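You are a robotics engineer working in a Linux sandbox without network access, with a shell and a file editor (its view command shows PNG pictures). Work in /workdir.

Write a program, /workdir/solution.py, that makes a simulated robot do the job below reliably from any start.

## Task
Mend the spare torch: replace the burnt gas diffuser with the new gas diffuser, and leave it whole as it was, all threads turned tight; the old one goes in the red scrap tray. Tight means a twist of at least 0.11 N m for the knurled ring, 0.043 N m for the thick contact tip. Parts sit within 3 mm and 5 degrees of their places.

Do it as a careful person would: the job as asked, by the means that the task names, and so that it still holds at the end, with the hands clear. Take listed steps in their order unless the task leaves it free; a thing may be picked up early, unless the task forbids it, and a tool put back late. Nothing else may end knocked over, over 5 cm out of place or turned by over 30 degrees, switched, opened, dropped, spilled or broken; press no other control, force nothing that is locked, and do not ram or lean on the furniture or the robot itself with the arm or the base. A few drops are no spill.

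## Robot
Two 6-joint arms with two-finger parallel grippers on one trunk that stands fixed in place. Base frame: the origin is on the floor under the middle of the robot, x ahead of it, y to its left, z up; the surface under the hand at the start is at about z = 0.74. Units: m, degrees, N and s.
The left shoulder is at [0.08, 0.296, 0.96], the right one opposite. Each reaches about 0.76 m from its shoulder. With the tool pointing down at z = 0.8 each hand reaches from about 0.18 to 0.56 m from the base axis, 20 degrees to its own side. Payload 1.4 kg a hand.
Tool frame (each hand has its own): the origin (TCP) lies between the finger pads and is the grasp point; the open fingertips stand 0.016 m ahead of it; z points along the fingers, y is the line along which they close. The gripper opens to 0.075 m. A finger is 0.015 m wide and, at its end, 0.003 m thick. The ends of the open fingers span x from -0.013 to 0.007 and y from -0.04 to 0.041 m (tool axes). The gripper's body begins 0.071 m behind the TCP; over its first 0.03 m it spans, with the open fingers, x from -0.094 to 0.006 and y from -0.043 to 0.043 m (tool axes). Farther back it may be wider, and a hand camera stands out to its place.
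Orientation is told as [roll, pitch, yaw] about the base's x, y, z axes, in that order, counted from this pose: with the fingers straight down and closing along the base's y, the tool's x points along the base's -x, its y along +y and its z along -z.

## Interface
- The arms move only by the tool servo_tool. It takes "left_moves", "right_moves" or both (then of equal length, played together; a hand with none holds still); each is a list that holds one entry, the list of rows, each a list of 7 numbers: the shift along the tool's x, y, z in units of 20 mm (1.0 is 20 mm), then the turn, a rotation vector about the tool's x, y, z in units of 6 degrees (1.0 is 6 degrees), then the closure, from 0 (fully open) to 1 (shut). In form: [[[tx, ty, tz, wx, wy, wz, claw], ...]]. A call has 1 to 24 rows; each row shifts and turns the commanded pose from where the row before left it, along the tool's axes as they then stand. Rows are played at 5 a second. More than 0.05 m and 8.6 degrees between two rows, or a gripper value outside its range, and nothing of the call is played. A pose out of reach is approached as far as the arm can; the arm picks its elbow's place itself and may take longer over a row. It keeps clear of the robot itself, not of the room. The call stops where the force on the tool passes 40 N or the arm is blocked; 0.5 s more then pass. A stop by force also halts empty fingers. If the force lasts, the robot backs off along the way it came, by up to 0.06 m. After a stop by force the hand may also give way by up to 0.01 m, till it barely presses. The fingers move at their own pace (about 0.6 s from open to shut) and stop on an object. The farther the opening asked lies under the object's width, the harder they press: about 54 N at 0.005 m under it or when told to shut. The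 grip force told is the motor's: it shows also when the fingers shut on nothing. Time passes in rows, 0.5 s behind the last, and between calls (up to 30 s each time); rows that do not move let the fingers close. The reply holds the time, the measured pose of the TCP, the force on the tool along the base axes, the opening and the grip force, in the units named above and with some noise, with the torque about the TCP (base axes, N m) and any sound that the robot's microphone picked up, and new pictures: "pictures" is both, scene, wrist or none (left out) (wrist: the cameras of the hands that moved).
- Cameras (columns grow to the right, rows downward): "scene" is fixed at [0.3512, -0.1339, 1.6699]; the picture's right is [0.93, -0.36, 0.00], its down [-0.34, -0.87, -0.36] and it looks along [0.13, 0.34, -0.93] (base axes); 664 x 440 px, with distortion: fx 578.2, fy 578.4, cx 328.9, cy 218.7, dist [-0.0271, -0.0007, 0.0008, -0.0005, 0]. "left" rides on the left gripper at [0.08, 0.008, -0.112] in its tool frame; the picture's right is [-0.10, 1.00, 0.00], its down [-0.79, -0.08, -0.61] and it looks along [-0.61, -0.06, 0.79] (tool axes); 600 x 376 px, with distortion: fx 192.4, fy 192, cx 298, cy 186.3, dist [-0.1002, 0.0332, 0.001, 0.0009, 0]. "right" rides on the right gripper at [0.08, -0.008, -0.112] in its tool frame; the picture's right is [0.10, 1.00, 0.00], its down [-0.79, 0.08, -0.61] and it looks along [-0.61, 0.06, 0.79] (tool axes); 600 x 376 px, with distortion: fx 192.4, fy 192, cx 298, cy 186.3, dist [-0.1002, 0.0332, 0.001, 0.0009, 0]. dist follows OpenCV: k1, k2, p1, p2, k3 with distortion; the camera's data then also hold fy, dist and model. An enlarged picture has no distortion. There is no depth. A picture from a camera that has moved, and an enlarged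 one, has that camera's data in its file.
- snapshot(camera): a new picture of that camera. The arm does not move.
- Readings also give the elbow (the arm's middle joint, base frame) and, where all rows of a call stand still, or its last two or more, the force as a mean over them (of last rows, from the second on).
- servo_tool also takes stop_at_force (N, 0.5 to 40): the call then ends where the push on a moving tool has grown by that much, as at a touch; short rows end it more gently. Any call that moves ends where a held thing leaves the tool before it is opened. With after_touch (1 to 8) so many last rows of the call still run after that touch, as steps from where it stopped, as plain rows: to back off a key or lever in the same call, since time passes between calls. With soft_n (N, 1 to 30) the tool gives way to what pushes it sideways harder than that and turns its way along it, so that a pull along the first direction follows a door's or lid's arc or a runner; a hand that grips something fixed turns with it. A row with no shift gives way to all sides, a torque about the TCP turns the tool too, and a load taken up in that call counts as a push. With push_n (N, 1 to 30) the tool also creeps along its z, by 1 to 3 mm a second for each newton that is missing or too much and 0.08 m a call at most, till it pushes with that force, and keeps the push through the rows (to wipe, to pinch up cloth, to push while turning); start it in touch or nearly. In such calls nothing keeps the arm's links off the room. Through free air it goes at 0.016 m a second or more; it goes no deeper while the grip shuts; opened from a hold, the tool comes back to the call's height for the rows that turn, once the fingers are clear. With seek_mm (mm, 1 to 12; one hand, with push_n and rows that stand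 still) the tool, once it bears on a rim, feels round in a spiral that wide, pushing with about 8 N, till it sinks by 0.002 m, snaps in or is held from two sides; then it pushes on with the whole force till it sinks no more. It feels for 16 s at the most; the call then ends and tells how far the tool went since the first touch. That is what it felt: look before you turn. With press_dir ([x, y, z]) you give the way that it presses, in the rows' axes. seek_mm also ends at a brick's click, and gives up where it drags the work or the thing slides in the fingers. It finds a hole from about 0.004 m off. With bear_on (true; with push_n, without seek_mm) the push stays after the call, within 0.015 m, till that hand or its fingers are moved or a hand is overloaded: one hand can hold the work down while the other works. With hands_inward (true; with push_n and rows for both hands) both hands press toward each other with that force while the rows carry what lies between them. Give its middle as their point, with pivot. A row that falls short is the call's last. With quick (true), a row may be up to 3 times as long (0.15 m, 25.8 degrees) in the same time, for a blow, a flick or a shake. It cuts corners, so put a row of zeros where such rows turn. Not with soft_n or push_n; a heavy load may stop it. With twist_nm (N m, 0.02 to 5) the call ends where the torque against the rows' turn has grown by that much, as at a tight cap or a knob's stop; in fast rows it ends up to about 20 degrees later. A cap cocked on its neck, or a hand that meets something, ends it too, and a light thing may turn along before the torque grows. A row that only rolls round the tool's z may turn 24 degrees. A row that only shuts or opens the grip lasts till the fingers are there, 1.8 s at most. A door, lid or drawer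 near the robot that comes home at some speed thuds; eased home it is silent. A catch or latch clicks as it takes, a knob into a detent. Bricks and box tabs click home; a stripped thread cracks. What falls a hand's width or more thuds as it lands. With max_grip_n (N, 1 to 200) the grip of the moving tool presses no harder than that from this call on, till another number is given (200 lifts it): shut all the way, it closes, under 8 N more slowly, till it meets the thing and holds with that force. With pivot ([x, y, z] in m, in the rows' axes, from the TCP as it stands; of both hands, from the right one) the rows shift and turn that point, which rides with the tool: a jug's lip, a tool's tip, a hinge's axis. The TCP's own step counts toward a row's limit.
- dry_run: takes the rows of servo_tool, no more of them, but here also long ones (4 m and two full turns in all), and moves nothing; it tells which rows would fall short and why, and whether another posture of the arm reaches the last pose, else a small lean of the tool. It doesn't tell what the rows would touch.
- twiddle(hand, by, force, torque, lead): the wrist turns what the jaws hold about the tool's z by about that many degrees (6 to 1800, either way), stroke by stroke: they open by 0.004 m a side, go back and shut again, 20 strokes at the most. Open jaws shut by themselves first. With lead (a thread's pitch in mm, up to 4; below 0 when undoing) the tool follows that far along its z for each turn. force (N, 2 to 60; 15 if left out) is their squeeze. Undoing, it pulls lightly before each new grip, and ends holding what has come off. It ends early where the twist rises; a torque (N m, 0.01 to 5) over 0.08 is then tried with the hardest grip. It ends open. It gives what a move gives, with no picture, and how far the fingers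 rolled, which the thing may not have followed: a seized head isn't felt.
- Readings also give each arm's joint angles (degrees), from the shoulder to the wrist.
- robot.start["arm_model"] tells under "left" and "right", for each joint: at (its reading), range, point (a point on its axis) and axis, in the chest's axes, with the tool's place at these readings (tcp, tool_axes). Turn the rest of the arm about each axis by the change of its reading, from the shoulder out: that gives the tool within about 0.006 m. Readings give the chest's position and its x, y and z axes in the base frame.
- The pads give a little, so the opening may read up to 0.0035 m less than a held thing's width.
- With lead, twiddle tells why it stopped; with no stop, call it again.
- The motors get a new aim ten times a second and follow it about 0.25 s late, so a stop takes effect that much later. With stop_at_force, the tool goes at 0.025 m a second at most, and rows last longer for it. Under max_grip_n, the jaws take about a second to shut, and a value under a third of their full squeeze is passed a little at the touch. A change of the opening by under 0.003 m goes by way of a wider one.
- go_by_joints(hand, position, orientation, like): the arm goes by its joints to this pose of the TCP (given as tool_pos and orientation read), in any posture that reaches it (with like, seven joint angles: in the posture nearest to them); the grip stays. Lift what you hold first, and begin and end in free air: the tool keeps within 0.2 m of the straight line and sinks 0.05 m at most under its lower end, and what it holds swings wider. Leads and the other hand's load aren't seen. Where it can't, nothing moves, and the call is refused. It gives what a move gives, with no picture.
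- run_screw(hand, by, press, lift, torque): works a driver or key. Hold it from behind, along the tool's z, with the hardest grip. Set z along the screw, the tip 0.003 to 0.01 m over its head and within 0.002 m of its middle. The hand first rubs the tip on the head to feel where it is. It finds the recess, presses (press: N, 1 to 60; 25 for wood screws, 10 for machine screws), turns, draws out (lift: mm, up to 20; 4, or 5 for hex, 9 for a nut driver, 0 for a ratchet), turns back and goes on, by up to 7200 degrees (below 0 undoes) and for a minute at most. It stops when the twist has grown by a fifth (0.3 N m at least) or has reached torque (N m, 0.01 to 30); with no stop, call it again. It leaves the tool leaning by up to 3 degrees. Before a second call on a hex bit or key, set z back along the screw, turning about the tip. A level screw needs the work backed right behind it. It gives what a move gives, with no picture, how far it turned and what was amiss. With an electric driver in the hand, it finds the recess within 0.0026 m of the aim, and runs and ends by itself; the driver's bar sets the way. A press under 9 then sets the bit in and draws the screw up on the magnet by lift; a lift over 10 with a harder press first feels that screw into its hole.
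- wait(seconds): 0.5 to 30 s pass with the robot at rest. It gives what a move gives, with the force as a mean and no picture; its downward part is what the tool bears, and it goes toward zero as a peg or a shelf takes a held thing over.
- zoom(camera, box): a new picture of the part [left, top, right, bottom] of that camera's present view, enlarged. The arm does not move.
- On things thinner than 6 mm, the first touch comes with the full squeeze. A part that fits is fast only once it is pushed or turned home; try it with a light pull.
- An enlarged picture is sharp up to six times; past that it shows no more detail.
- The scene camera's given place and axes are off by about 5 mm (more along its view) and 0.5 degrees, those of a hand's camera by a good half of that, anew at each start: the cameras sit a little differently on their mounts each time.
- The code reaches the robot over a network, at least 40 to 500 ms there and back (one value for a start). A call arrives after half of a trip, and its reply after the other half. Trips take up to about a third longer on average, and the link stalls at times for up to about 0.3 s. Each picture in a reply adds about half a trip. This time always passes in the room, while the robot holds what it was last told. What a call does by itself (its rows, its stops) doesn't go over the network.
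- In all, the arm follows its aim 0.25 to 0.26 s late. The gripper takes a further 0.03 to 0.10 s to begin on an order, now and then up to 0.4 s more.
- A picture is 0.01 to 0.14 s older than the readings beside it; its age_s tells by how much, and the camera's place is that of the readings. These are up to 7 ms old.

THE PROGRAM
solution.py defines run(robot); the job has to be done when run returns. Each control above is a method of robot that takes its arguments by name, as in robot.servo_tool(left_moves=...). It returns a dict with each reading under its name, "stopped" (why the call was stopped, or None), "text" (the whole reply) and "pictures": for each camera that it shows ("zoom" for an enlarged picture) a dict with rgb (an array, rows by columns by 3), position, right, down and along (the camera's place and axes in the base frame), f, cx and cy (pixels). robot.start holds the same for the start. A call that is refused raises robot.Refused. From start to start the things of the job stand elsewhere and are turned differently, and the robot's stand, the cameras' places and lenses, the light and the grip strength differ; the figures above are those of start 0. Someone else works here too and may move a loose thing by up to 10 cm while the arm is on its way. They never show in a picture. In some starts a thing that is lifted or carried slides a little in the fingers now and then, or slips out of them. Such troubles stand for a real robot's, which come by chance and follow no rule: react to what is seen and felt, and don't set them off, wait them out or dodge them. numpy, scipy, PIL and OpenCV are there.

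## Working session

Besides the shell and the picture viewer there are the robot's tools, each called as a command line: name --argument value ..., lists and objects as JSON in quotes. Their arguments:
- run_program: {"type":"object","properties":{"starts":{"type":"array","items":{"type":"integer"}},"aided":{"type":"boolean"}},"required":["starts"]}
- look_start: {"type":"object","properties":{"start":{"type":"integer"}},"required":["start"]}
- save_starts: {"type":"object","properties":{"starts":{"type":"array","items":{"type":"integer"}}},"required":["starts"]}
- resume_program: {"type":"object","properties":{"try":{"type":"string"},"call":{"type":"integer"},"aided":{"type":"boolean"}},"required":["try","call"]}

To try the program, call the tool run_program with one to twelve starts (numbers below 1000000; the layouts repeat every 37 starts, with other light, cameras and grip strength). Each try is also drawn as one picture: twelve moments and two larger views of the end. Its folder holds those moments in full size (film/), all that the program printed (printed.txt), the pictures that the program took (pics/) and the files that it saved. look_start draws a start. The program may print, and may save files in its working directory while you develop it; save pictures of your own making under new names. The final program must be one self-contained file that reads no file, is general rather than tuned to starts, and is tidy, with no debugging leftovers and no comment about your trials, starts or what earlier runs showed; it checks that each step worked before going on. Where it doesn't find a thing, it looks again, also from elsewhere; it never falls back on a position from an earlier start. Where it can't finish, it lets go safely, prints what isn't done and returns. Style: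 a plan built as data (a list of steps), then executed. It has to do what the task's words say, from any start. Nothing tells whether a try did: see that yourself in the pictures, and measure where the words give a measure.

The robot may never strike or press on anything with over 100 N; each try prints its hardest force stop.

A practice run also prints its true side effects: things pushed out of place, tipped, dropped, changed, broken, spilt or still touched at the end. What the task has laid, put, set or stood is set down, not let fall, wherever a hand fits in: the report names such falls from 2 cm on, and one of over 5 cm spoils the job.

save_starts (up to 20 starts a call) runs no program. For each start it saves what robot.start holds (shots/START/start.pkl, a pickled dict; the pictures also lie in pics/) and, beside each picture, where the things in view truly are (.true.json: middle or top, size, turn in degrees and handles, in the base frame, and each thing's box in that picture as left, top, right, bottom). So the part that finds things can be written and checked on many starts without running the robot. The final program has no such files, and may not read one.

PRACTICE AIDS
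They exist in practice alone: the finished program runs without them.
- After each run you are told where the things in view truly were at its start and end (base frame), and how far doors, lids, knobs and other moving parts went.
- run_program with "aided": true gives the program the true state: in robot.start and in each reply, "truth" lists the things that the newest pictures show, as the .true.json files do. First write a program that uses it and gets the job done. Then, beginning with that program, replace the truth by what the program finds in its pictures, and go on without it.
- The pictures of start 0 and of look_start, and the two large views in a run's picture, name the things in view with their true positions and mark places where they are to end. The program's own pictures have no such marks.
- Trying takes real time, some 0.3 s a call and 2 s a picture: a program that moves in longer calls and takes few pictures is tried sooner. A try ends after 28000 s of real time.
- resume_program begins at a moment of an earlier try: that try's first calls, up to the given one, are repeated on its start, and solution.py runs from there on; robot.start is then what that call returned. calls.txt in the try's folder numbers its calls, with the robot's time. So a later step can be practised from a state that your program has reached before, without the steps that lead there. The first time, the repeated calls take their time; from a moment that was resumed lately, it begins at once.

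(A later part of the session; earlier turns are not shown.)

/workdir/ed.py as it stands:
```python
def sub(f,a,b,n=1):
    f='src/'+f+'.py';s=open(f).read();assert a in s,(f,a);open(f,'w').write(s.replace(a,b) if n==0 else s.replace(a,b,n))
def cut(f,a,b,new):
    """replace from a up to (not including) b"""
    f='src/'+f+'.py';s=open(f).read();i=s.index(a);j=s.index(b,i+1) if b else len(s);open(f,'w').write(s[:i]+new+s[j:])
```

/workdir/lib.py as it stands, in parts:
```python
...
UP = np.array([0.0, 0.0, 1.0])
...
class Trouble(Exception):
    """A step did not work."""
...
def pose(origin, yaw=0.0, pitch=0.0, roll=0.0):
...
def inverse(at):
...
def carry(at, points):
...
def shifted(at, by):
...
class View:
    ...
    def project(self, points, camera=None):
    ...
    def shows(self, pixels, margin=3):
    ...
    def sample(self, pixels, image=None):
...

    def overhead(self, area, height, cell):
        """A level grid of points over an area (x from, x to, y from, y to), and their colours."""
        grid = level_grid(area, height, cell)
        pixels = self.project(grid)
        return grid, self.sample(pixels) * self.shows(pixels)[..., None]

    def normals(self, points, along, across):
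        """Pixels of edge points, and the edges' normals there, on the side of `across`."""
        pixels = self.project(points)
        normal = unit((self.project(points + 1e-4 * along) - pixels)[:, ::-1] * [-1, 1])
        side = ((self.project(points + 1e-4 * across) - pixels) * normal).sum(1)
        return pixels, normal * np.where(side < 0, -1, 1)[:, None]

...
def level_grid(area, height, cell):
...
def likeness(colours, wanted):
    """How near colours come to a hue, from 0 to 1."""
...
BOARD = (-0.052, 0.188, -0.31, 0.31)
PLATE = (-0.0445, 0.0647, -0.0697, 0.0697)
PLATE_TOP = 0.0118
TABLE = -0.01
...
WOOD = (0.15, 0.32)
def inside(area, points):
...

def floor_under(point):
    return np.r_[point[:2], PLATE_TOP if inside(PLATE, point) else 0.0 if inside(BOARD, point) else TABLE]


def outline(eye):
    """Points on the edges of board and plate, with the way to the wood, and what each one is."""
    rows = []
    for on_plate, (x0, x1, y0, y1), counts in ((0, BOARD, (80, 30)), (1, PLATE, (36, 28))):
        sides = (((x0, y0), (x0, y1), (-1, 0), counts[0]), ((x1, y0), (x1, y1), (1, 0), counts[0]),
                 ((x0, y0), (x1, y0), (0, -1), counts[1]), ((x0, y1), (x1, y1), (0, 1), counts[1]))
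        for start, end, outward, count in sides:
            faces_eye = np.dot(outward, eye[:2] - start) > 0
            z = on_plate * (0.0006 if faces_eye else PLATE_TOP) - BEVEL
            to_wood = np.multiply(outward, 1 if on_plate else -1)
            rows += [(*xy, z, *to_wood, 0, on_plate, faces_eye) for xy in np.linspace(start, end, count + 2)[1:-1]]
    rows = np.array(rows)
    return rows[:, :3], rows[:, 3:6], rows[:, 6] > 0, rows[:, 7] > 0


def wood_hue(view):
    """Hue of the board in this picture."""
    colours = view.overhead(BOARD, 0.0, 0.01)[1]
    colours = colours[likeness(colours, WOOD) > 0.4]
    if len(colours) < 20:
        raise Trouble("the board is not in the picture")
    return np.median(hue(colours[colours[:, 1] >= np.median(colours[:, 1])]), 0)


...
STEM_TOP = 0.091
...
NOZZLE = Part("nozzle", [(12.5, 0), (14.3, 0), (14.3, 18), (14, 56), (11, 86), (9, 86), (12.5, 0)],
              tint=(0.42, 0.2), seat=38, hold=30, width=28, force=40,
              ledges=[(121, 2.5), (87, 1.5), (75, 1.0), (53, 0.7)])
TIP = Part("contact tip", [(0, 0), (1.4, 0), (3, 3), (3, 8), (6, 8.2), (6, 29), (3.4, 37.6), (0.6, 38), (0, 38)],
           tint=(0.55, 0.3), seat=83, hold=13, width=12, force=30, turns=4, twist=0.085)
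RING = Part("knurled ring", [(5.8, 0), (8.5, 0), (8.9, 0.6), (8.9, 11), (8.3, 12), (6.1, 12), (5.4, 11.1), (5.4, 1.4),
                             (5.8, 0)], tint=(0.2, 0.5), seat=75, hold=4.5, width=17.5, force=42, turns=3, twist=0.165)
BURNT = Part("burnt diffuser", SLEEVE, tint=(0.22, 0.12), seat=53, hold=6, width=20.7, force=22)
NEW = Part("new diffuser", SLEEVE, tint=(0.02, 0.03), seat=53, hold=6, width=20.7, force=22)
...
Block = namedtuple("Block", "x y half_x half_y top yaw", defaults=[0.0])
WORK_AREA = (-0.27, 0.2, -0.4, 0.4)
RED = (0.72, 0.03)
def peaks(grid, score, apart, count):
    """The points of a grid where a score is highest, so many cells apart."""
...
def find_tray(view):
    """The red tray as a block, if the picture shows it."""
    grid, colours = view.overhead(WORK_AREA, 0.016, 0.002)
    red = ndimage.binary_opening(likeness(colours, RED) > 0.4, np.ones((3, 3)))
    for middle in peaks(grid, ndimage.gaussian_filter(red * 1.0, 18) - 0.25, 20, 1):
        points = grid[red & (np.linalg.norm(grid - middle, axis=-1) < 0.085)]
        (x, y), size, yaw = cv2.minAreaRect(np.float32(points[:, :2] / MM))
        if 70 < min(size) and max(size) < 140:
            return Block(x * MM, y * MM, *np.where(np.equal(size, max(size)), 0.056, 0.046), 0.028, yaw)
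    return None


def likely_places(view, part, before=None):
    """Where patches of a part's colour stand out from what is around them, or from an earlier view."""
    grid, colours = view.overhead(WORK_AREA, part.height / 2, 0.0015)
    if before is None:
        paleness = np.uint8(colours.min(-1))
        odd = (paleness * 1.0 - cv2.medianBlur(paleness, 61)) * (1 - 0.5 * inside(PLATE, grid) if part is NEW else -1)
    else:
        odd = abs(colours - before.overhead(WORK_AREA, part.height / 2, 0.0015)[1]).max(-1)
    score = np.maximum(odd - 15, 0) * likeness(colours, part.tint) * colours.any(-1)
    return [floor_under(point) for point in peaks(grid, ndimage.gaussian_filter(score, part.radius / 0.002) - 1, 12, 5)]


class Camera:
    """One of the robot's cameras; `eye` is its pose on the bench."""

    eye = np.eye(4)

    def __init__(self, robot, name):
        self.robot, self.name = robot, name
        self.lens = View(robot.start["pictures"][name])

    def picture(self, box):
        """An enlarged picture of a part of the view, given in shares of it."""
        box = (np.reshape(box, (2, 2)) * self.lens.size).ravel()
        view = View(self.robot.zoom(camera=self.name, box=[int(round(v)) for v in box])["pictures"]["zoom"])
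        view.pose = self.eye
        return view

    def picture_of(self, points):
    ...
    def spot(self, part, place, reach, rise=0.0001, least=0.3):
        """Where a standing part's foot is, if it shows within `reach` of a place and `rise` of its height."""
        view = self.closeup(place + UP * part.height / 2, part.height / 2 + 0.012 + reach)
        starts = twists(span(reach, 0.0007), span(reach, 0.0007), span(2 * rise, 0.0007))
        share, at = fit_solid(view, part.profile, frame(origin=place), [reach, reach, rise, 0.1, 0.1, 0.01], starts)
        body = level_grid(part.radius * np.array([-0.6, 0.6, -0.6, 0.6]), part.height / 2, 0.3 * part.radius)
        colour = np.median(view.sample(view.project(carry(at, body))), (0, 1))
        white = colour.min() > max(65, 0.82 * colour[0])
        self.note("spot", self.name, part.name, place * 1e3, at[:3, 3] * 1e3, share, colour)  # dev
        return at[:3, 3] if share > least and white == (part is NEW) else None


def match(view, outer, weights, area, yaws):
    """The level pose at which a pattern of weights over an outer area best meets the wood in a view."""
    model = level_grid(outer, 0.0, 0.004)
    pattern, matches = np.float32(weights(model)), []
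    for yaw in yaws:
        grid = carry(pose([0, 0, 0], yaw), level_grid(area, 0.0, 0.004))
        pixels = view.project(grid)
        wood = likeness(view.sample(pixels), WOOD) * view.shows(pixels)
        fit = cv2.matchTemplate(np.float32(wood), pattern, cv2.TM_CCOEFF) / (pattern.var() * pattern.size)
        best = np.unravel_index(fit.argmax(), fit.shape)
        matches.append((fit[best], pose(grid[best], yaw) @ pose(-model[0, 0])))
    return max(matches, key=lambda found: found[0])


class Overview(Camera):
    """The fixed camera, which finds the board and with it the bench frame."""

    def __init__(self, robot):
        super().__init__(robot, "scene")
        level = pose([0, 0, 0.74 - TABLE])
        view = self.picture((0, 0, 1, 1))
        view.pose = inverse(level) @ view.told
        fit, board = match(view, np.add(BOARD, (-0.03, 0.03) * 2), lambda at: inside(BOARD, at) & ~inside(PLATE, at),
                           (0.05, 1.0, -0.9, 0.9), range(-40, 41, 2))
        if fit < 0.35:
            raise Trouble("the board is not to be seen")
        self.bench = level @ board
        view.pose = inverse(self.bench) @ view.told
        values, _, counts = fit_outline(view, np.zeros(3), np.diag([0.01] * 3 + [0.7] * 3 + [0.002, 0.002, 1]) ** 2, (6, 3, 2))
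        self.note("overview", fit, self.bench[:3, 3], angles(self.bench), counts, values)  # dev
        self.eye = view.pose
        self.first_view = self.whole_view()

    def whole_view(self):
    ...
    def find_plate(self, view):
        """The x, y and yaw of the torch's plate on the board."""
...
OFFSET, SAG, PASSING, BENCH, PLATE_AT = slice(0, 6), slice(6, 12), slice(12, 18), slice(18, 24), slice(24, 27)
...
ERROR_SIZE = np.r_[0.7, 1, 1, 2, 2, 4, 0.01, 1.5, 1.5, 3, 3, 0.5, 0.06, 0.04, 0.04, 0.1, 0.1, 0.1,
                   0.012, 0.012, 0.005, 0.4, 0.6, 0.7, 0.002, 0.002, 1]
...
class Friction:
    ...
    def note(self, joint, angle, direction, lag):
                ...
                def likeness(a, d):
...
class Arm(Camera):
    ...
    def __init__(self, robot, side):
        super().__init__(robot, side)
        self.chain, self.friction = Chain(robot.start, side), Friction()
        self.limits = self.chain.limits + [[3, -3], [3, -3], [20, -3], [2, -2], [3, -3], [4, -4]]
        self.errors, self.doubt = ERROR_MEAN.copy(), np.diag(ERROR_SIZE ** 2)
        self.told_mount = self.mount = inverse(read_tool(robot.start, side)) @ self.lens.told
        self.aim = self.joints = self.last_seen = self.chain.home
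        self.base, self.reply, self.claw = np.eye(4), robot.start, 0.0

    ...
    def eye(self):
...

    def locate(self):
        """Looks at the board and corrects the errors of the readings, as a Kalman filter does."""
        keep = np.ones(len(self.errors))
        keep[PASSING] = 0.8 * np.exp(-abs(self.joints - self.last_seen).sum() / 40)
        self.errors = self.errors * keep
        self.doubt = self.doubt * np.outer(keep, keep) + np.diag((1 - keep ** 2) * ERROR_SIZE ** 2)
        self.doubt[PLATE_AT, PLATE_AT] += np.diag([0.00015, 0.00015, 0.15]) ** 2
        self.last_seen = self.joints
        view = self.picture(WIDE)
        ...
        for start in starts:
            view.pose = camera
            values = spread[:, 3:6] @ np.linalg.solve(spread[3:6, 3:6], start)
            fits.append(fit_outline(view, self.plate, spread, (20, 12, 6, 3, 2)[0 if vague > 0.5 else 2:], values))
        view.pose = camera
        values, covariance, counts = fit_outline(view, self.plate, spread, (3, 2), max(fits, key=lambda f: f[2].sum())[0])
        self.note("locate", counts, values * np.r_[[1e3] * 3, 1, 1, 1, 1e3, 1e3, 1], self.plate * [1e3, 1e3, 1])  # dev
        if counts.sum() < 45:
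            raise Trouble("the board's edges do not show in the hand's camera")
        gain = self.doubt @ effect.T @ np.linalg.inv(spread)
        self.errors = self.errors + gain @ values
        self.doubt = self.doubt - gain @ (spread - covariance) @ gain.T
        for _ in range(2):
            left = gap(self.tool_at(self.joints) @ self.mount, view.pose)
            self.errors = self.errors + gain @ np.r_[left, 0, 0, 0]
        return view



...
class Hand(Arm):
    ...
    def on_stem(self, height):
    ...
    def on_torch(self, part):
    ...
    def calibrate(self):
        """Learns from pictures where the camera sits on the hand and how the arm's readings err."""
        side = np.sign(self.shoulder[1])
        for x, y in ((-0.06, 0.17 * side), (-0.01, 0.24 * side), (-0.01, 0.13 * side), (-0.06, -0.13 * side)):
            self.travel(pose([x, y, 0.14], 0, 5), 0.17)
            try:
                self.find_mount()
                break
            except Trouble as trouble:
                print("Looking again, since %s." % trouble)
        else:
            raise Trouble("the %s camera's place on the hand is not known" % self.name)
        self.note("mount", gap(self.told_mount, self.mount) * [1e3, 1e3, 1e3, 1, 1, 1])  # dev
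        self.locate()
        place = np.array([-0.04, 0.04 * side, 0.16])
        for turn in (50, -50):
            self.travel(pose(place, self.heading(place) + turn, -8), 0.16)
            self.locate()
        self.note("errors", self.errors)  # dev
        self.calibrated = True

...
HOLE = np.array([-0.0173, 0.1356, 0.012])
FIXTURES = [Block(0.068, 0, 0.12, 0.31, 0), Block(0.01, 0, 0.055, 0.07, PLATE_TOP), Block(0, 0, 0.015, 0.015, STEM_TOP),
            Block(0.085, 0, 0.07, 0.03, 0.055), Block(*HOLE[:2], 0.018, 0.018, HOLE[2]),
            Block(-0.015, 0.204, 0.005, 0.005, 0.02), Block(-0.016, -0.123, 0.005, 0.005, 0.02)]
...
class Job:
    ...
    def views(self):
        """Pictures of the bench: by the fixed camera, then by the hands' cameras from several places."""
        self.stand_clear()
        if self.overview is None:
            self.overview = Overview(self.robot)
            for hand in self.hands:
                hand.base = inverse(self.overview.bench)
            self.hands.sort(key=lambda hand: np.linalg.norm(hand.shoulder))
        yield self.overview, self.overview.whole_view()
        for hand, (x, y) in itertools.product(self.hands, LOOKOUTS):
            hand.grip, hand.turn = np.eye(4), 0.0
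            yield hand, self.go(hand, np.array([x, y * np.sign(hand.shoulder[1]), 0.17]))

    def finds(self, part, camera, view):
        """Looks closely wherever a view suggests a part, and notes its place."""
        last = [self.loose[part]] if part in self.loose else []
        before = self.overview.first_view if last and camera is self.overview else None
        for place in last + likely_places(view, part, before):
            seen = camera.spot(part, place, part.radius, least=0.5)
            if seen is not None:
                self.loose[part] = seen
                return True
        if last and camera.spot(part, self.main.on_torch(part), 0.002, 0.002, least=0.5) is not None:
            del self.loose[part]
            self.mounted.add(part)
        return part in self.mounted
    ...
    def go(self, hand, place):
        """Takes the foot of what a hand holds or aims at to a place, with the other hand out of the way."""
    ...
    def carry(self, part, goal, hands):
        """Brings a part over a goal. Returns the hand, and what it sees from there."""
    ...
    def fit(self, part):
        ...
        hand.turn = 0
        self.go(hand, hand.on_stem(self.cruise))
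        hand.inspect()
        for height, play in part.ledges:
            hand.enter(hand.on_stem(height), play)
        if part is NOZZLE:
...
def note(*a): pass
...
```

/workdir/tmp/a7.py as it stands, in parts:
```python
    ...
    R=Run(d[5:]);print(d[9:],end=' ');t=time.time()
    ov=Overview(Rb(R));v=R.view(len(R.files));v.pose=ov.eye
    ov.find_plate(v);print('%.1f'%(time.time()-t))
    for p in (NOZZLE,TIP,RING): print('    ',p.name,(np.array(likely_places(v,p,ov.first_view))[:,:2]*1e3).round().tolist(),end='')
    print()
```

```bash
cd /workdir && python3 - <<'E'
from ed import *
cut('b_view','    def overhead','    def normals','''    def colours(self, grid):
        """The colours of a grid of points; black where they are out of view."""
        pixels = self.project(grid)
        return self.sample(pixels) * self.shows(pixels)[..., None]

''')
cut('b_view','def floor_under','def outline','''def floor_under(points):
    floor = np.array(points, float)
    floor[..., 2] = np.select([inside(PLATE, floor), inside(BOARD, floor)], [PLATE_TOP, 0.0], TABLE)
    return floor


''')
sub('b_view','view.overhead(BOARD, 0.0, 0.01)[1]','view.colours(level_grid(BOARD, 0.0, 0.01))')
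sub('c_parts','''    grid, colours = view.overhead(WORK_AREA, 0.016, 0.002)
    red = ndimage.binary_opening(likeness(colours, RED)''','''    grid = level_grid(WORK_AREA, 0.016, 0.002)
    red = ndimage.binary_opening(likeness(view.colours(grid), RED)''')
cut('c_parts','def likely_places','class Camera','''def likely_places(view, part, heights, before=None):
    """Where a part's colour, at some heights, stands out from what is around it or from an earlier view."""
    floor, scores = floor_under(level_grid(WORK_AREA, 0.0, 0.0015)), []
    for height in heights:
        colours = view.colours(floor + height * UP)
        if before is None:
            paleness = np.uint8(colours.min(-1))
            odd = (paleness * 1.0 - cv2.medianBlur(paleness, 61)) * (1 - inside(PLATE, floor) / 2 if part is NEW else -1)
        else:
            odd = abs(colours - before.colours(floor + height * UP)).max(-1)
        score = np.maximum(odd - 15, 0) * likeness(colours, part.tint) * colours.any(-1)
        scores.append(ndimage.gaussian_filter(score, part.radius / 0.002))
    return list(peaks(floor, np.prod(scores, 0) - 1, 12, 5))


''')
sub('c_parts','''    eye = np.eye(4)

    def __init__(self, robot, name):
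        self.robot, self.name = robot, name
''','''    eye = np.eye(4)

    def __init__(self, robot, name):
        self.robot, self.name, self.gains = robot, name, np.ones(3, np.float32)
''')
sub('c_parts','''        view.pose = self.eye
        return view
''','''        view.pose, view.rgb = self.eye, view.rgb * self.gains
        return view

    def balance(self, view, wood):
        """Takes the colour cast out of a view and all later ones, going by the hue that the wood has in it."""
        red, blue = np.subtract(WOOD, wood)
        change = np.exp([red, 0, -blue], dtype=np.float32)
        self.gains, view.rgb = self.gains * change, view.rgb * change
''')
sub('c_parts','''        white = colour.min() > max(65, 0.82 * colour[0])
''','')
sub('c_parts','''return at[:3, 3] if share > least and white == (part is NEW) else None''','''return at[:3, 3] if share > least and part is not (BURNT if colour.min() > 72 else NEW) else None''')
cut('c_parts','def match(','class Overview','''def match(view, outer, weights, area, yaws, wood=WOOD):
    """How well a pattern of weights over an outer area can meet the wood in a view, and at which level pose."""
    model = level_grid(outer, 0.0, 0.004)
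    pattern, matches = np.float32(weights(model)), []
    for yaw in yaws:
        grid = carry(pose([0, 0, 0], yaw), level_grid(area, 0.0, 0.004))
        fit = cv2.matchTemplate(np.float32(likeness(view.colours(grid), wood)), pattern, cv2.TM_CCOEFF)
        best = np.unravel_index(fit.argmax(), fit.shape)
        matches.append((fit[best] / (pattern.var() * pattern.size), pose(grid[best], yaw) @ pose(-model[0, 0])))
    return max(matches, key=lambda found: found[0])


''')
cut('c_parts','        fit, board = match(','        if fit < 0.35','''        matches = [(*match(view, np.add(BOARD, (-0.03, 0.03) * 2), lambda at: inside(BOARD, at) & ~inside(PLATE, at),
                           (0.05, 1.0, -0.9, 0.9), range(-40, 41, 2), wood), wood)
                   for wood in WOOD + np.outer((-0.26, -0.13, 0, 0.13), (1, 0.7))]
        fit, board, wood = max(matches, key=lambda found: found[0])
''')
sub('c_parts','''        view.pose = inverse(self.bench) @ view.told
''','''        view.pose = inverse(self.bench) @ view.told
        self.balance(view, wood)
        self.balance(view, wood_hue(view))
''')
sub('e_hand','''        self.locate()
        place = np.array([-0.04''','''        view = self.locate()
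        self.balance(view, wood_hue(view))
        place = np.array([-0.04''')
sub('f_job','likely_places(view, part, before)','likely_places(view, part, (0.2 * part.height, 0.8 * part.height), before)')
sub('f_job','camera.spot(part, place, part.radius, least=0.5)','camera.spot(part, place, part.radius + 0.004, least=0.5)')
sub('f_job','''        yield self.overview, self.overview.whole_view()
''','''        view = self.overview.whole_view()
        plate = self.overview.find_plate(view)
        for hand in self.hands:
            hand.expect(plate)
        yield self.overview, view
''')
sub('d_arm','''    def locate(self):''','''    def expect(self, plate):
        """Takes another camera's word for the plate's place, and allows for a board that has shifted."""
        self.errors[PLATE_AT] = plate
        self.doubt[PLATE_AT, :] = self.doubt[:, PLATE_AT] = 0
        self.doubt[PLATE_AT, PLATE_AT] = np.diag(ERROR_SIZE[PLATE_AT]) ** 2
        self.doubt[BENCH, BENCH] += np.diag([0.002, 0.002, 0, 0, 0, 0.5]) ** 2

    def locate(self):''')
sub('d_arm','''            raise Trouble("the board's edges do not show in the hand's camera")
''','''            raise Trouble("the board's edges do not show in the hand's camera")
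        if counts[1] < 20 and np.linalg.norm(self.hand[:2, 3] - self.plate[:2]) < 0.02:
            raise Trouble("the torch is not where it was")
''')
sub('f_job','''FIXTURES = [Block(0.068, 0, 0.12, 0.31, 0), Block(0.01, 0, 0.055, 0.07, PLATE_TOP), Block(0, 0, 0.015, 0.015, STEM_TOP),
            Block(0.085, 0, 0.07, 0.03, 0.055), Block(*HOLE[:2], 0.018, 0.018, HOLE[2]),''','''FIXTURES = [Block(0.068, 0, 0.12, 0.31, 0), Block(0.01, 0, 0.055, 0.07, PLATE_TOP), Block(0, 0, 0.015, 0.015, STEM_TOP),
            Block(0.085, 0, 0.07, 0.03, 0.055), Block(*HOLE[:2], 0.018, 0.018, HOLE[2]),''')
E
cat > e14.py <<'E'

def HOOK(job, number):
    if number == 6:
      try:
        camera, view = next(job.views())
        for part in (NOZZLE, TIP, RING, NEW):
            camera.spot(part, job.loose[part], part.radius + .004)
        for part in (BURNT, RING, TIP):
            camera.spot(part, job.main.on_torch(part), .002, .002)
      except Exception: note(traceback.format_exc())
main = run
E
python3 build.py dev e14.py
sed -i 's/likely_places(v,p,ov.first_view)/likely_places(v,p,(.2*p.height,.8*p.height),ov.first_view if p is not NEW else None)[:3]/; s/for p in (NOZZLE,TIP,RING)/for p in (NOZZLE,TIP,RING,NEW)/; s/v.pose=ov.eye/v.pose=ov.eye;v.rgb*=ov.gains/' tmp/a7.py; python3 tmp/a7.py | sed 's/  */ /g; s/\.0\([],]\)/\1/g; s/\(0\.[0-9][0-9]\)[0-9]*/\1/g' | cut -c1-230; echo; cat runs/01[78]*/dbg.txt | grep -A1 " locate " | grep -B1 -E "approached.* \[-?[0-2]\.[0-9]* -?[0-2]\." | grep " locate " | sed 's/.*locate \[\([0-9]*\) \([0-9]*\)\].*/\2/' | sort -n | sed -n '1,12p' | tr '\n' ' '
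```

```text
start1 overview 0.73 [0.45 0.09 0.75] [ 0. -0. 0.] [216 95] | plate [4.5 3.7 0. ] [ 0.23 0.24 -0.05] [220 120] | 2.3
 nozzle [[-111, 256], [6, 2], [-25, 131]] contact tip [[-108, 265], [-21, 137], [9, 8]] knurled ring [[-100, 139], [12, 2], [-22, 140]] new diffuser [[-72, -47], [-33, 20], [-33, -19]]
start10 overview 0.74 [0.5 0.14 0.75] [ 0. -0. 0.] [219 100] | plate [4.5 3.7 0. ] [ 0.11 0.53 -0.04] [220 111] | 2.2
 nozzle [[-115, 254], [-28, 131], [3, 1]] contact tip [[-108, 266], [-21, 137], [2, -10]] knurled ring [[-96, 140], [-3, -4], [-24, 140]] new diffuser [[-96, -104], [-36, 20], [-34, -20]]
start11 overview 0.78 [0.45 0.1 0.75] [ 0. -0. 0.] [206 114] | plate [4.5 3.7 0. ] [ 0.19 0.15 -0.09] [206 115] | 2.3
 nozzle [[-112, 257], [-30, 131], [9, 2]] contact tip [[-105, 266], [-21, 134], [21, 2]] knurled ring [[-99, 140], [-4, -2], [-22, 137]] new diffuser [[8, -95], [-36, 20], [-36, -19]]
start12 overview 0.84 [0.45 0.1 0.75] [ 0. -0. 0.] [206 108] | plate [4.5 3.7 0. ] [-0.15 0.01 -0.08] [206 112] | 2.2
 nozzle [[-109, 256], [6, 8], [-22, 122]] contact tip [[-105, 293], [-16, 136], [-100, 133]] knurled ring [[-99, 140], [9, -1], [-109, 284]] new diffuser [[42, -116], [-33, 16], [-33, -23]]
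start2 overview 0.75 [0.5 0.05 0.75] [ 0. -0. 0.] [220 112] | plate [4.5 3.7 0. ] [-0.06 0.17 -0.18] [220 114] | 2.3
 nozzle [[-114, 257], [-28, 131], [12, 2]] contact tip [[-108, 266], [-21, 136], [20, 4]] knurled ring [[-100, 139], [-4, -1], [23, 4]] new diffuser [[68, -122], [-34, 19], [-36, -19]]
start3 overview 0.71 [0.46 0.1 0.75] [ 0. -0. 0.] [195 115] | plate [ 4.5 -0.3 0. ] [ 0.05 0.4 -0.19] [195 114] | 2.3
 nozzle [[-25, 140], [8, -7], [-102, 143]] contact tip [[-21, 139], [15, -11]] knurled ring [[-99, 142], [3, 7], [15, -16]] new diffuser [[47, -202], [-34, 23], [-34, -16]]
start4 overview 0.83 [0.51 0.15 0.75] [ 0. -0. 0.] [216 115] | plate [ 4.5 -0.3 0. ] [ 0.11 -0.18 -0.15] [215 115] | 2.5
 nozzle [[-111, 257], [-25, 136], [9, -2]] contact tip [[-106, 260], [-19, 137], [15, -8]] knurled ring [[-97, 140], [18, -8], [-21, 139]] new diffuser [[-10, -209], [-34, 20], [-34, -17]]
start40 overview 0.77 [0.46 0.1 0.75] [ 0. -0. 0.] [205 71] | plate [-15.42 47.93 -27. ] [-21.7 32.31 -29.75] [191 43] | 2.2
 nozzle [[-12, 76], [84, -53], [47, -64]] contact tip [[5, 154], [-168, 233], [-135, 242]] knurled ring [[123, 13], [48, -64], [32, 125]] new diffuser [[-52, 50], [48, -190], [-138, 260]]
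start5 overview 0.75 [0.46 0.1 0.75] [ 0. -0. 0.] [205 113] | plate [ 4.5 -0.3 0. ] [ 0.01 0.15 -0.23] [205 114] | 2.5
 nozzle [[-25, 140], [-100, 251], [8, -4]] contact tip [[-19, 137], [-100, 251], [17, -11]] knurled ring [[-97, 139], [3, 7], [-21, 137]] new diffuser [[24, -107], [-34, -16], [-34, 22]]
start7 overview 0.77 [0.5 0.05 0.75] [ 0. -0. 0.] [220 100] | plate [4.5 3.7 0. ] [ 0.11 0.48 -0.33] [220 97] | 2.2
 nozzle [[-112, 254], [6, 1], [-25, 134]] contact tip [[-109, 260], [-21, 136], [12, 5]] knurled ring [[12, 1], [-99, 139], [-22, 139]] new diffuser [[-105, -128], [-34, 20], [-34, -17]]
start8 overview 0.71 [0.45 0.09 0.75] [ 0. -0. 0.] [220 75] | plate [4.5 7.7 0. ] [-0.09 0.13 -0.1 ] [220 84] | 2.2
 nozzle [[-111, 248], [9, 23], [-22, 119]] contact tip [[-105, 278], [-103, 319], [-16, 142]] knurled ring [[32, 97], [-99, 139], [11, 7]] new diffuser [[-111, -134], [-34, 11], [-34, -25]]
start9 overview 0.82 [0.45 0.14 0.75] [ 0. -0. 0.] [206 89] | plate [ 4.5 -0.3 0. ] [ 0.23 -0.29 -0.12] [206 90] | 2.5
 nozzle [[-112, 257], [-27, 136], [0, 2]] contact tip [[-106, 262], [-19, 137], [-1, 10]] knurled ring [[-97, 142], [-4, -1], [-21, 139]] new diffuser [[-6, -101], [-36, 22], [-36, -19]]

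2 15 19 19 21 22 22 25 25 25 25 26 
```

```bash
cd /workdir && python3 - <<'E'
from ed import *
sub('d_arm','''        if counts[1] < 20 and np.linalg.norm(self.hand[:2, 3] - self.plate[:2]) < 0.02:
            raise Trouble("the torch is not where it was")
''','''        self.sees_plate = counts[1] > 22
''')
sub('d_arm','self.base, self.reply, self.claw = np.eye(4), robot.start, 0.0','self.base, self.reply, self.claw, self.sees_plate = np.eye(4), robot.start, 0.0, False')
sub('f_job','''        self.go(hand, hand.on_stem(self.cruise))
''','''        self.go(hand, hand.on_stem(self.cruise))
        if not hand.sees_plate:
            raise Trouble("the torch is not where it was")
''')
E
python3 build.py dev e14.py
```

```text
(no output)
```

run_program --starts '[1,2,3,4,5,7,8,9,10,11,12,40]' --aided true

```text
start 1: the program ran to its end; ended at 958 s after 628 calls; force stops 0; side effects: none; picture: runs/019_start1/film.png
truly, at the start (base frame, m): new gas diffuser middle [0.379, 0.052, 0.751], turned 153.0 degrees; thick contact tip middle [0.452, 0.1, 0.852], turned -90.0 degrees; copper nozzle middle [0.452, 0.1, 0.831], turned -90.0 degrees; scrap top [0.46, -0.135, 0.754], turned -90.0 degrees; spare torch neck middle [0.505, 0.1, 0.795], turned -90.0 degrees; red scrap tray middle [0.46, -0.135, 0.762], turned -90.0 degrees; torch parts board middle [0.52, 0.1, 0.751], turned -90.0 degrees
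truly, at the end (base frame, m): new gas diffuser middle [0.451, 0.099, 0.814], turned 124.0 degrees; thick contact tip middle [0.452, 0.1, 0.852], turned -31.0 degrees; copper nozzle middle [0.452, 0.1, 0.831], turned -91.0 degrees; burnt gas diffuser middle [0.458, -0.135, 0.765], turned -110.0 degrees; scrap top [0.46, -0.135, 0.754], turned -90.0 degrees
Could not start the knurled ring on its thread yet: the knurled ring is not where it was.
The torch is mended.

start 2: the program ran to its end; ended at 1281 s after 706 calls; force stops 0; side effects: none; picture: runs/019_start2/film.png
truly, at the start (base frame, m): new gas diffuser middle [0.566, -0.071, 0.761], turned -139.0 degrees; thick contact tip middle [0.502, 0.05, 0.852], turned -90.0 degrees; copper nozzle middle [0.502, 0.05, 0.831], turned -90.0 degrees; scrap top [0.51, -0.185, 0.754], turned -90.0 degrees; spare torch neck middle [0.555, 0.05, 0.795], turned -90.0 degrees; red scrap tray middle [0.51, -0.185, 0.762], turned -90.0 degrees; torch parts board middle [0.57, 0.05, 0.751], turned -90.0 degrees
truly, at the end (base frame, m): thick contact tip middle [0.501, 0.05, 0.852], turned -11.0 degrees; copper nozzle middle [0.501, 0.051, 0.831], turned -90.0 degrees; burnt gas diffuser middle [0.51, -0.187, 0.765], turned -113.0 degrees; scrap top [0.509, -0.185, 0.754], turned -90.0 degrees
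The torch is mended.

start 3: the program ran to its end; ended at 963 s after 623 calls; force stops 0; side effects: none; picture: runs/019_start3/film.png
truly, at the start (base frame, m): new gas diffuser middle [0.497, -0.098, 0.761], turned 84.0 degrees; thick contact tip middle [0.452, 0.1, 0.852], turned -90.0 degrees; copper nozzle middle [0.452, 0.1, 0.831], turned -90.0 degrees; scrap top [0.412, -0.122, 0.754], turned -5.0 degrees; red scrap tray middle [0.412, -0.122, 0.762], turned -5.0 degrees; spare torch neck middle [0.504, 0.1, 0.795], turned -90.0 degrees; torch parts board middle [0.52, 0.1, 0.751], turned -90.0 degrees
truly, at the end (base frame, m): new gas diffuser middle [0.451, 0.1, 0.814], turned 59.0 degrees; thick contact tip middle [0.451, 0.1, 0.852], turned -28.0 degrees; copper nozzle middle [0.451, 0.1, 0.831], turned -91.0 degrees; burnt gas diffuser middle [0.413, -0.124, 0.765], turned -114.0 degrees; scrap top [0.412, -0.122, 0.754], turned -5.0 degrees
The torch is mended.

start 4: the program ran to its end; ended at 909 s after 625 calls; force stops 0; side effects: none; picture: runs/019_start4/film.png
truly, at the start (base frame, m): new gas diffuser middle [0.49, -0.057, 0.761], turned -125.0 degrees; thick contact tip middle [0.502, 0.15, 0.852], turned -90.0 degrees; copper nozzle middle [0.502, 0.15, 0.831], turned -90.0 degrees; scrap top [0.391, 0.004, 0.749], turned 23.0 degrees; red scrap tray middle [0.39, 0.004, 0.758], turned 23.0 degrees; spare torch neck middle [0.555, 0.15, 0.795], turned -90.0 degrees; torch parts board middle [0.57, 0.15, 0.751], turned -90.0 degrees
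truly, at the end (base frame, m): new gas diffuser middle [0.502, 0.15, 0.814], turned -105.0 degrees; thick contact tip middle [0.501, 0.15, 0.852], turned -30.0 degrees; copper nozzle middle [0.501, 0.15, 0.831], turned -89.0 degrees; burnt gas diffuser middle [0.389, 0.007, 0.76], turned -112.0 degrees; scrap top [0.389, 0.005, 0.749], turned 23.0 degrees
The torch is mended.

start 5: the program ran to its end; ended at 887 s after 608 calls; force stops 0; side effects: none; picture: runs/019_start5/film.png
truly, at the start (base frame, m): new gas diffuser middle [0.474, -0.004, 0.761], turned -132.0 degrees; thick contact tip middle [0.452, 0.1, 0.852], turned -90.0 degrees; copper nozzle middle [0.452, 0.1, 0.831], turned -90.0 degrees; scrap top [0.46, -0.135, 0.754], turned -90.0 degrees; red scrap tray middle [0.46, -0.135, 0.762], turned -90.0 degrees; spare torch neck middle [0.505, 0.1, 0.795], turned -90.0 degrees; torch parts board middle [0.52, 0.1, 0.751], turned -90.0 degrees
truly, at the end (base frame, m): new gas diffuser middle [0.451, 0.099, 0.814], turned -124.0 degrees; thick contact tip middle [0.451, 0.1, 0.852], turned -31.0 degrees; copper nozzle middle [0.451, 0.1, 0.832], turned -99.0 degrees; burnt gas diffuser middle [0.456, -0.135, 0.765], turned -112.0 degrees; scrap top [0.46, -0.135, 0.754], turned -90.0 degrees
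The torch is mended.

start 7: the program ran to its end; ended at 1170 s after 718 calls; force stops 0; side effects: none; picture: runs/019_start7/film.png
truly, at the start (base frame, m): new gas diffuser middle [0.397, -0.077, 0.751], turned 138.0 degrees; thick contact tip middle [0.502, 0.05, 0.852], turned -90.0 degrees; copper nozzle middle [0.502, 0.05, 0.831], turned -90.0 degrees; scrap top [0.553, -0.138, 0.754], turned 99.0 degrees; spare torch neck middle [0.555, 0.05, 0.795], turned -90.0 degrees; red scrap tray middle [0.553, -0.138, 0.762], turned 99.0 degrees; torch parts board middle [0.57, 0.05, 0.751], turned -90.0 degrees
truly, at the end (base frame, m): new gas diffuser middle [0.5, 0.051, 0.814], turned 153.0 degrees; thick contact tip middle [0.501, 0.05, 0.852], turned -32.0 degrees; copper nozzle middle [0.502, 0.05, 0.832], turned -84.0 degrees; burnt gas diffuser middle [0.552, -0.138, 0.765], turned -102.0 degrees; scrap top [0.553, -0.138, 0.754], turned 99.0 degrees
The torch is mended.

start 8: the program ran to its end; ended at 1494 s after 766 calls; force stops 0; side effects: none; picture: runs/019_start8/film.png
truly, at the start (base frame, m): new gas diffuser middle [0.34, -0.04, 0.751], turned -81.0 degrees; thick contact tip middle [0.452, 0.1, 0.852], turned -90.0 degrees; copper nozzle middle [0.452, 0.1, 0.831], turned -90.0 degrees; scrap top [0.46, -0.135, 0.754], turned -90.0 degrees; spare torch neck middle [0.505, 0.1, 0.795], turned -90.0 degrees; red scrap tray middle [0.46, -0.135, 0.762], turned -90.0 degrees; torch parts board middle [0.52, 0.1, 0.751], turned -90.0 degrees
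truly, at the end (base frame, m): new gas diffuser middle [0.452, 0.1, 0.814], turned -58.0 degrees; thick contact tip middle [0.451, 0.101, 0.852], turned -31.0 degrees; copper nozzle middle [0.452, 0.1, 0.832], turned -91.0 degrees; burnt gas diffuser middle [0.461, -0.135, 0.765], turned -112.0 degrees; scrap top [0.46, -0.135, 0.754], turned -90.0 degrees
Could not put the burnt diffuser in the scrap tray yet: the board's edges do not show in the hand's camera.
Could not put the burnt diffuser in the scrap tray yet: the board's edges do not show in the hand's camera.
Could not put the burnt diffuser in the scrap tray yet: the board's edges do not show in the hand's camera.
Could not put the burnt diffuser in the scrap tray yet: the burnt diffuser has slid in the fingers.
The torch is mended.

start 9: the program ran to its end; ended at 563 s after 310 calls; force stops 0; side effects: none; picture: runs/019_start9/film.png
truly, at the start (base frame, m): new gas diffuser middle [0.443, 0.05, 0.761], turned 141.0 degrees; thick contact tip middle [0.452, 0.15, 0.852], turned -90.0 degrees; copper nozzle middle [0.452, 0.15, 0.831], turned -90.0 degrees; scrap top [0.401, -0.06, 0.754], turned -153.0 degrees; red scrap tray middle [0.401, -0.06, 0.762], turned -153.0 degrees; spare torch neck middle [0.505, 0.15, 0.795], turned -90.0 degrees; torch parts board middle [0.52, 0.15, 0.751], turned -90.0 degrees
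truly, at the end (base frame, m): new gas diffuser middle [0.443, 0.05, 0.761], turned 141.0 degrees; knurled ring middle [0.355, 0.289, 0.746], turned -53.0 degrees; thick contact tip middle [0.435, 0.285, 0.773], turned -10.0 degrees; copper nozzle middle [0.342, 0.41, 0.783], turned -48.0 degrees; burnt gas diffuser middle [0.401, -0.065, 0.765], turned -116.0 degrees; scrap top [0.401, -0.06, 0.754], turned -153.0 degrees
Could not put the burnt diffuser in the scrap tray yet: the board's edges do not show in the hand's camera.
Could not put the burnt diffuser in the scrap tray yet: the board's edges do not show in the hand's camera.
Could not put the burnt diffuser in the scrap tray yet: the board's edges do not show in the hand's camera.
Could not put the burnt diffuser in the scrap tray yet: the board's edges do not show in the hand's camera.
Could not put the burnt diffuser in the scrap tray yet: the board's edges do not show in the hand's camera.
Could not put the burnt diffuser in the scrap tray yet: the board's edges do not show in the hand's camera.
Not done: put the burnt diffuser in the scrap tray; slide the new diffuser on; start the knurled ring on its thread; tighten the knurled ring; start the contact tip in its thread; tighten the contact tip; press the nozzle on; take the hands clear.

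start 10: the program ran to its end; ended at 1034 s after 610 calls; force stops 0; side effects: none; picture: runs/019_start10/film.png
truly, at the start (base frame, m): new gas diffuser middle [0.403, 0.046, 0.751], turned -19.0 degrees; thick contact tip middle [0.502, 0.15, 0.852], turned -90.0 degrees; copper nozzle middle [0.502, 0.15, 0.831], turned -90.0 degrees; scrap top [0.51, -0.085, 0.754], turned -90.0 degrees; spare torch neck middle [0.555, 0.15, 0.795], turned -90.0 degrees; red scrap tray middle [0.51, -0.085, 0.762], turned -90.0 degrees; torch parts board middle [0.57, 0.15, 0.751], turned -90.0 degrees
truly, at the end (base frame, m): new gas diffuser middle [0.502, 0.15, 0.814], turned 3.0 degrees; thick contact tip middle [0.501, 0.15, 0.852], turned -30.0 degrees; copper nozzle middle [0.501, 0.15, 0.831], turned -91.0 degrees; burnt gas diffuser middle [0.504, -0.082, 0.765], turned -111.0 degrees; scrap top [0.51, -0.085, 0.754], turned -90.0 degrees
Could not pull the nozzle off yet: a move ended early (stopped in row 15 (left hand): the held thing left the tool; the commanded pose is now the measured one).
The torch is mended.

start 11: the program ran to its end; ended at 1088 s after 632 calls; force stops 0; side effects: none; picture: runs/019_start11/film.png
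truly, at the start (base frame, m): new gas diffuser middle [0.456, 0.005, 0.761], turned -108.0 degrees; thick contact tip middle [0.452, 0.1, 0.852], turned -90.0 degrees; copper nozzle middle [0.452, 0.1, 0.831], turned -90.0 degrees; scrap top [0.427, -0.113, 0.754], turned -156.0 degrees; red scrap tray middle [0.427, -0.113, 0.762], turned -156.0 degrees; spare torch neck middle [0.505, 0.1, 0.795], turned -90.0 degrees; torch parts board middle [0.52, 0.1, 0.751], turned -90.0 degrees
truly, at the end (base frame, m): new gas diffuser middle [0.451, 0.099, 0.814], turned -97.0 degrees; thick contact tip middle [0.452, 0.1, 0.852], turned -33.0 degrees; copper nozzle middle [0.452, 0.1, 0.831], turned -90.0 degrees; burnt gas diffuser middle [0.45, -0.134, 0.764], turned -155.0 degrees; scrap top [0.427, -0.113, 0.754], turned -156.0 degrees
The torch is mended.

start 12: the program ran to its end; ended at 904 s after 485 calls; force stops 2, the hardest at 40 N; side effects: none; picture: runs/019_start12/film.png
truly, at the start (base frame, m): new gas diffuser middle [0.493, -0.019, 0.761], turned 60.0 degrees; thick contact tip middle [0.452, 0.1, 0.852], turned -90.0 degrees; copper nozzle middle [0.452, 0.1, 0.831], turned -90.0 degrees; scrap top [0.379, -0.104, 0.752], turned 122.0 degrees; red scrap tray middle [0.378, -0.104, 0.76], turned 122.0 degrees; spare torch neck middle [0.505, 0.1, 0.795], turned -90.0 degrees; torch parts board middle [0.52, 0.1, 0.751], turned -90.0 degrees
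truly, at the end (base frame, m): new gas diffuser middle [0.524, -0.095, 0.761], turned 71.0 degrees; knurled ring middle [0.354, 0.239, 0.746], turned -61.0 degrees; thick contact tip middle [0.435, 0.234, 0.773], turned -13.0 degrees; copper nozzle middle [0.341, 0.358, 0.783], turned -51.0 degrees; burnt gas diffuser middle [0.376, -0.106, 0.762], turned -114.0 degrees; scrap top [0.378, -0.105, 0.751], turned 122.0 degrees
Could not slide the new diffuser on yet: the new diffuser is not where it was.
Could not slide the new diffuser on yet: the left hand does not come to rest in its place.
Could not slide the new diffuser on yet: the left hand does not come to rest in its place.
Could not slide the new diffuser on yet: a move ended early (stopped in row 8 (left hand): the force on the tool passed its limit at 40 N (the readings are from after the stop); the commanded pose is now the measured one).
Could not slide the new diffuser on yet: a move ended early (stopped in row 7 (left hand): the force on the tool passed its limit at 40 N (the readings are from after the stop); the commanded pose is now the measured one).
Could not slide the new diffuser on yet: the left hand does not come to rest in its place.
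Not done: slide the new diffuser on; start the knurled ring on its thread; tighten the knurled ring; start the contact tip in its thread; tighten the contact tip; press the nozzle on; take the hands clear.

start 40: the program ran to its end; ended at 473 s after 294 calls; force stops 0; side effects: none; picture: runs/019_start40/film.png
truly, at the start (base frame, m): new gas diffuser middle [0.497, -0.098, 0.761], turned 84.0 degrees; copper nozzle middle [0.452, 0.1, 0.831], turned -90.0 degrees; scrap top [0.412, -0.122, 0.754], turned -5.0 degrees; red scrap tray middle [0.412, -0.122, 0.762], turned -5.0 degrees; spare torch neck middle [0.505, 0.1, 0.795], turned -90.0 degrees; torch parts board middle [0.52, 0.1, 0.751], turned -90.0 degrees
truly, at the end (base frame, m): new gas diffuser middle [0.497, -0.098, 0.761], turned 84.0 degrees; knurled ring middle [0.353, 0.239, 0.746], turned -57.0 degrees; thick contact tip middle [0.436, 0.235, 0.773], turned -13.0 degrees; copper nozzle middle [0.341, 0.359, 0.783], turned -51.0 degrees; burnt gas diffuser middle [0.411, -0.128, 0.765], turned -117.0 degrees; scrap top [0.412, -0.122, 0.754], turned -5.0 degrees
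Could not put the burnt diffuser in the scrap tray yet: the board's edges do not show in the hand's camera.
Could not put the burnt diffuser in the scrap tray yet: the board's edges do not show in the hand's camera.
Could not put the burnt diffuser in the scrap tray yet: the board's edges do not show in the hand's camera.
Could not put the burnt diffuser in the scrap tray yet: the board's edges do not show in the hand's camera.
Could not put the burnt diffuser in the scrap tray yet: the board's edges do not show in the hand's camera.
Could not put the burnt diffuser in the scrap tray yet: the board's edges do not show in the hand's camera.
Not done: put the burnt diffuser in the scrap tray; slide the new diffuser on; start the knurled ring on its thread; tighten the knurled ring; start the contact tip in its thread; tighten the contact tip; press the nozzle on; take the hands clear.
```

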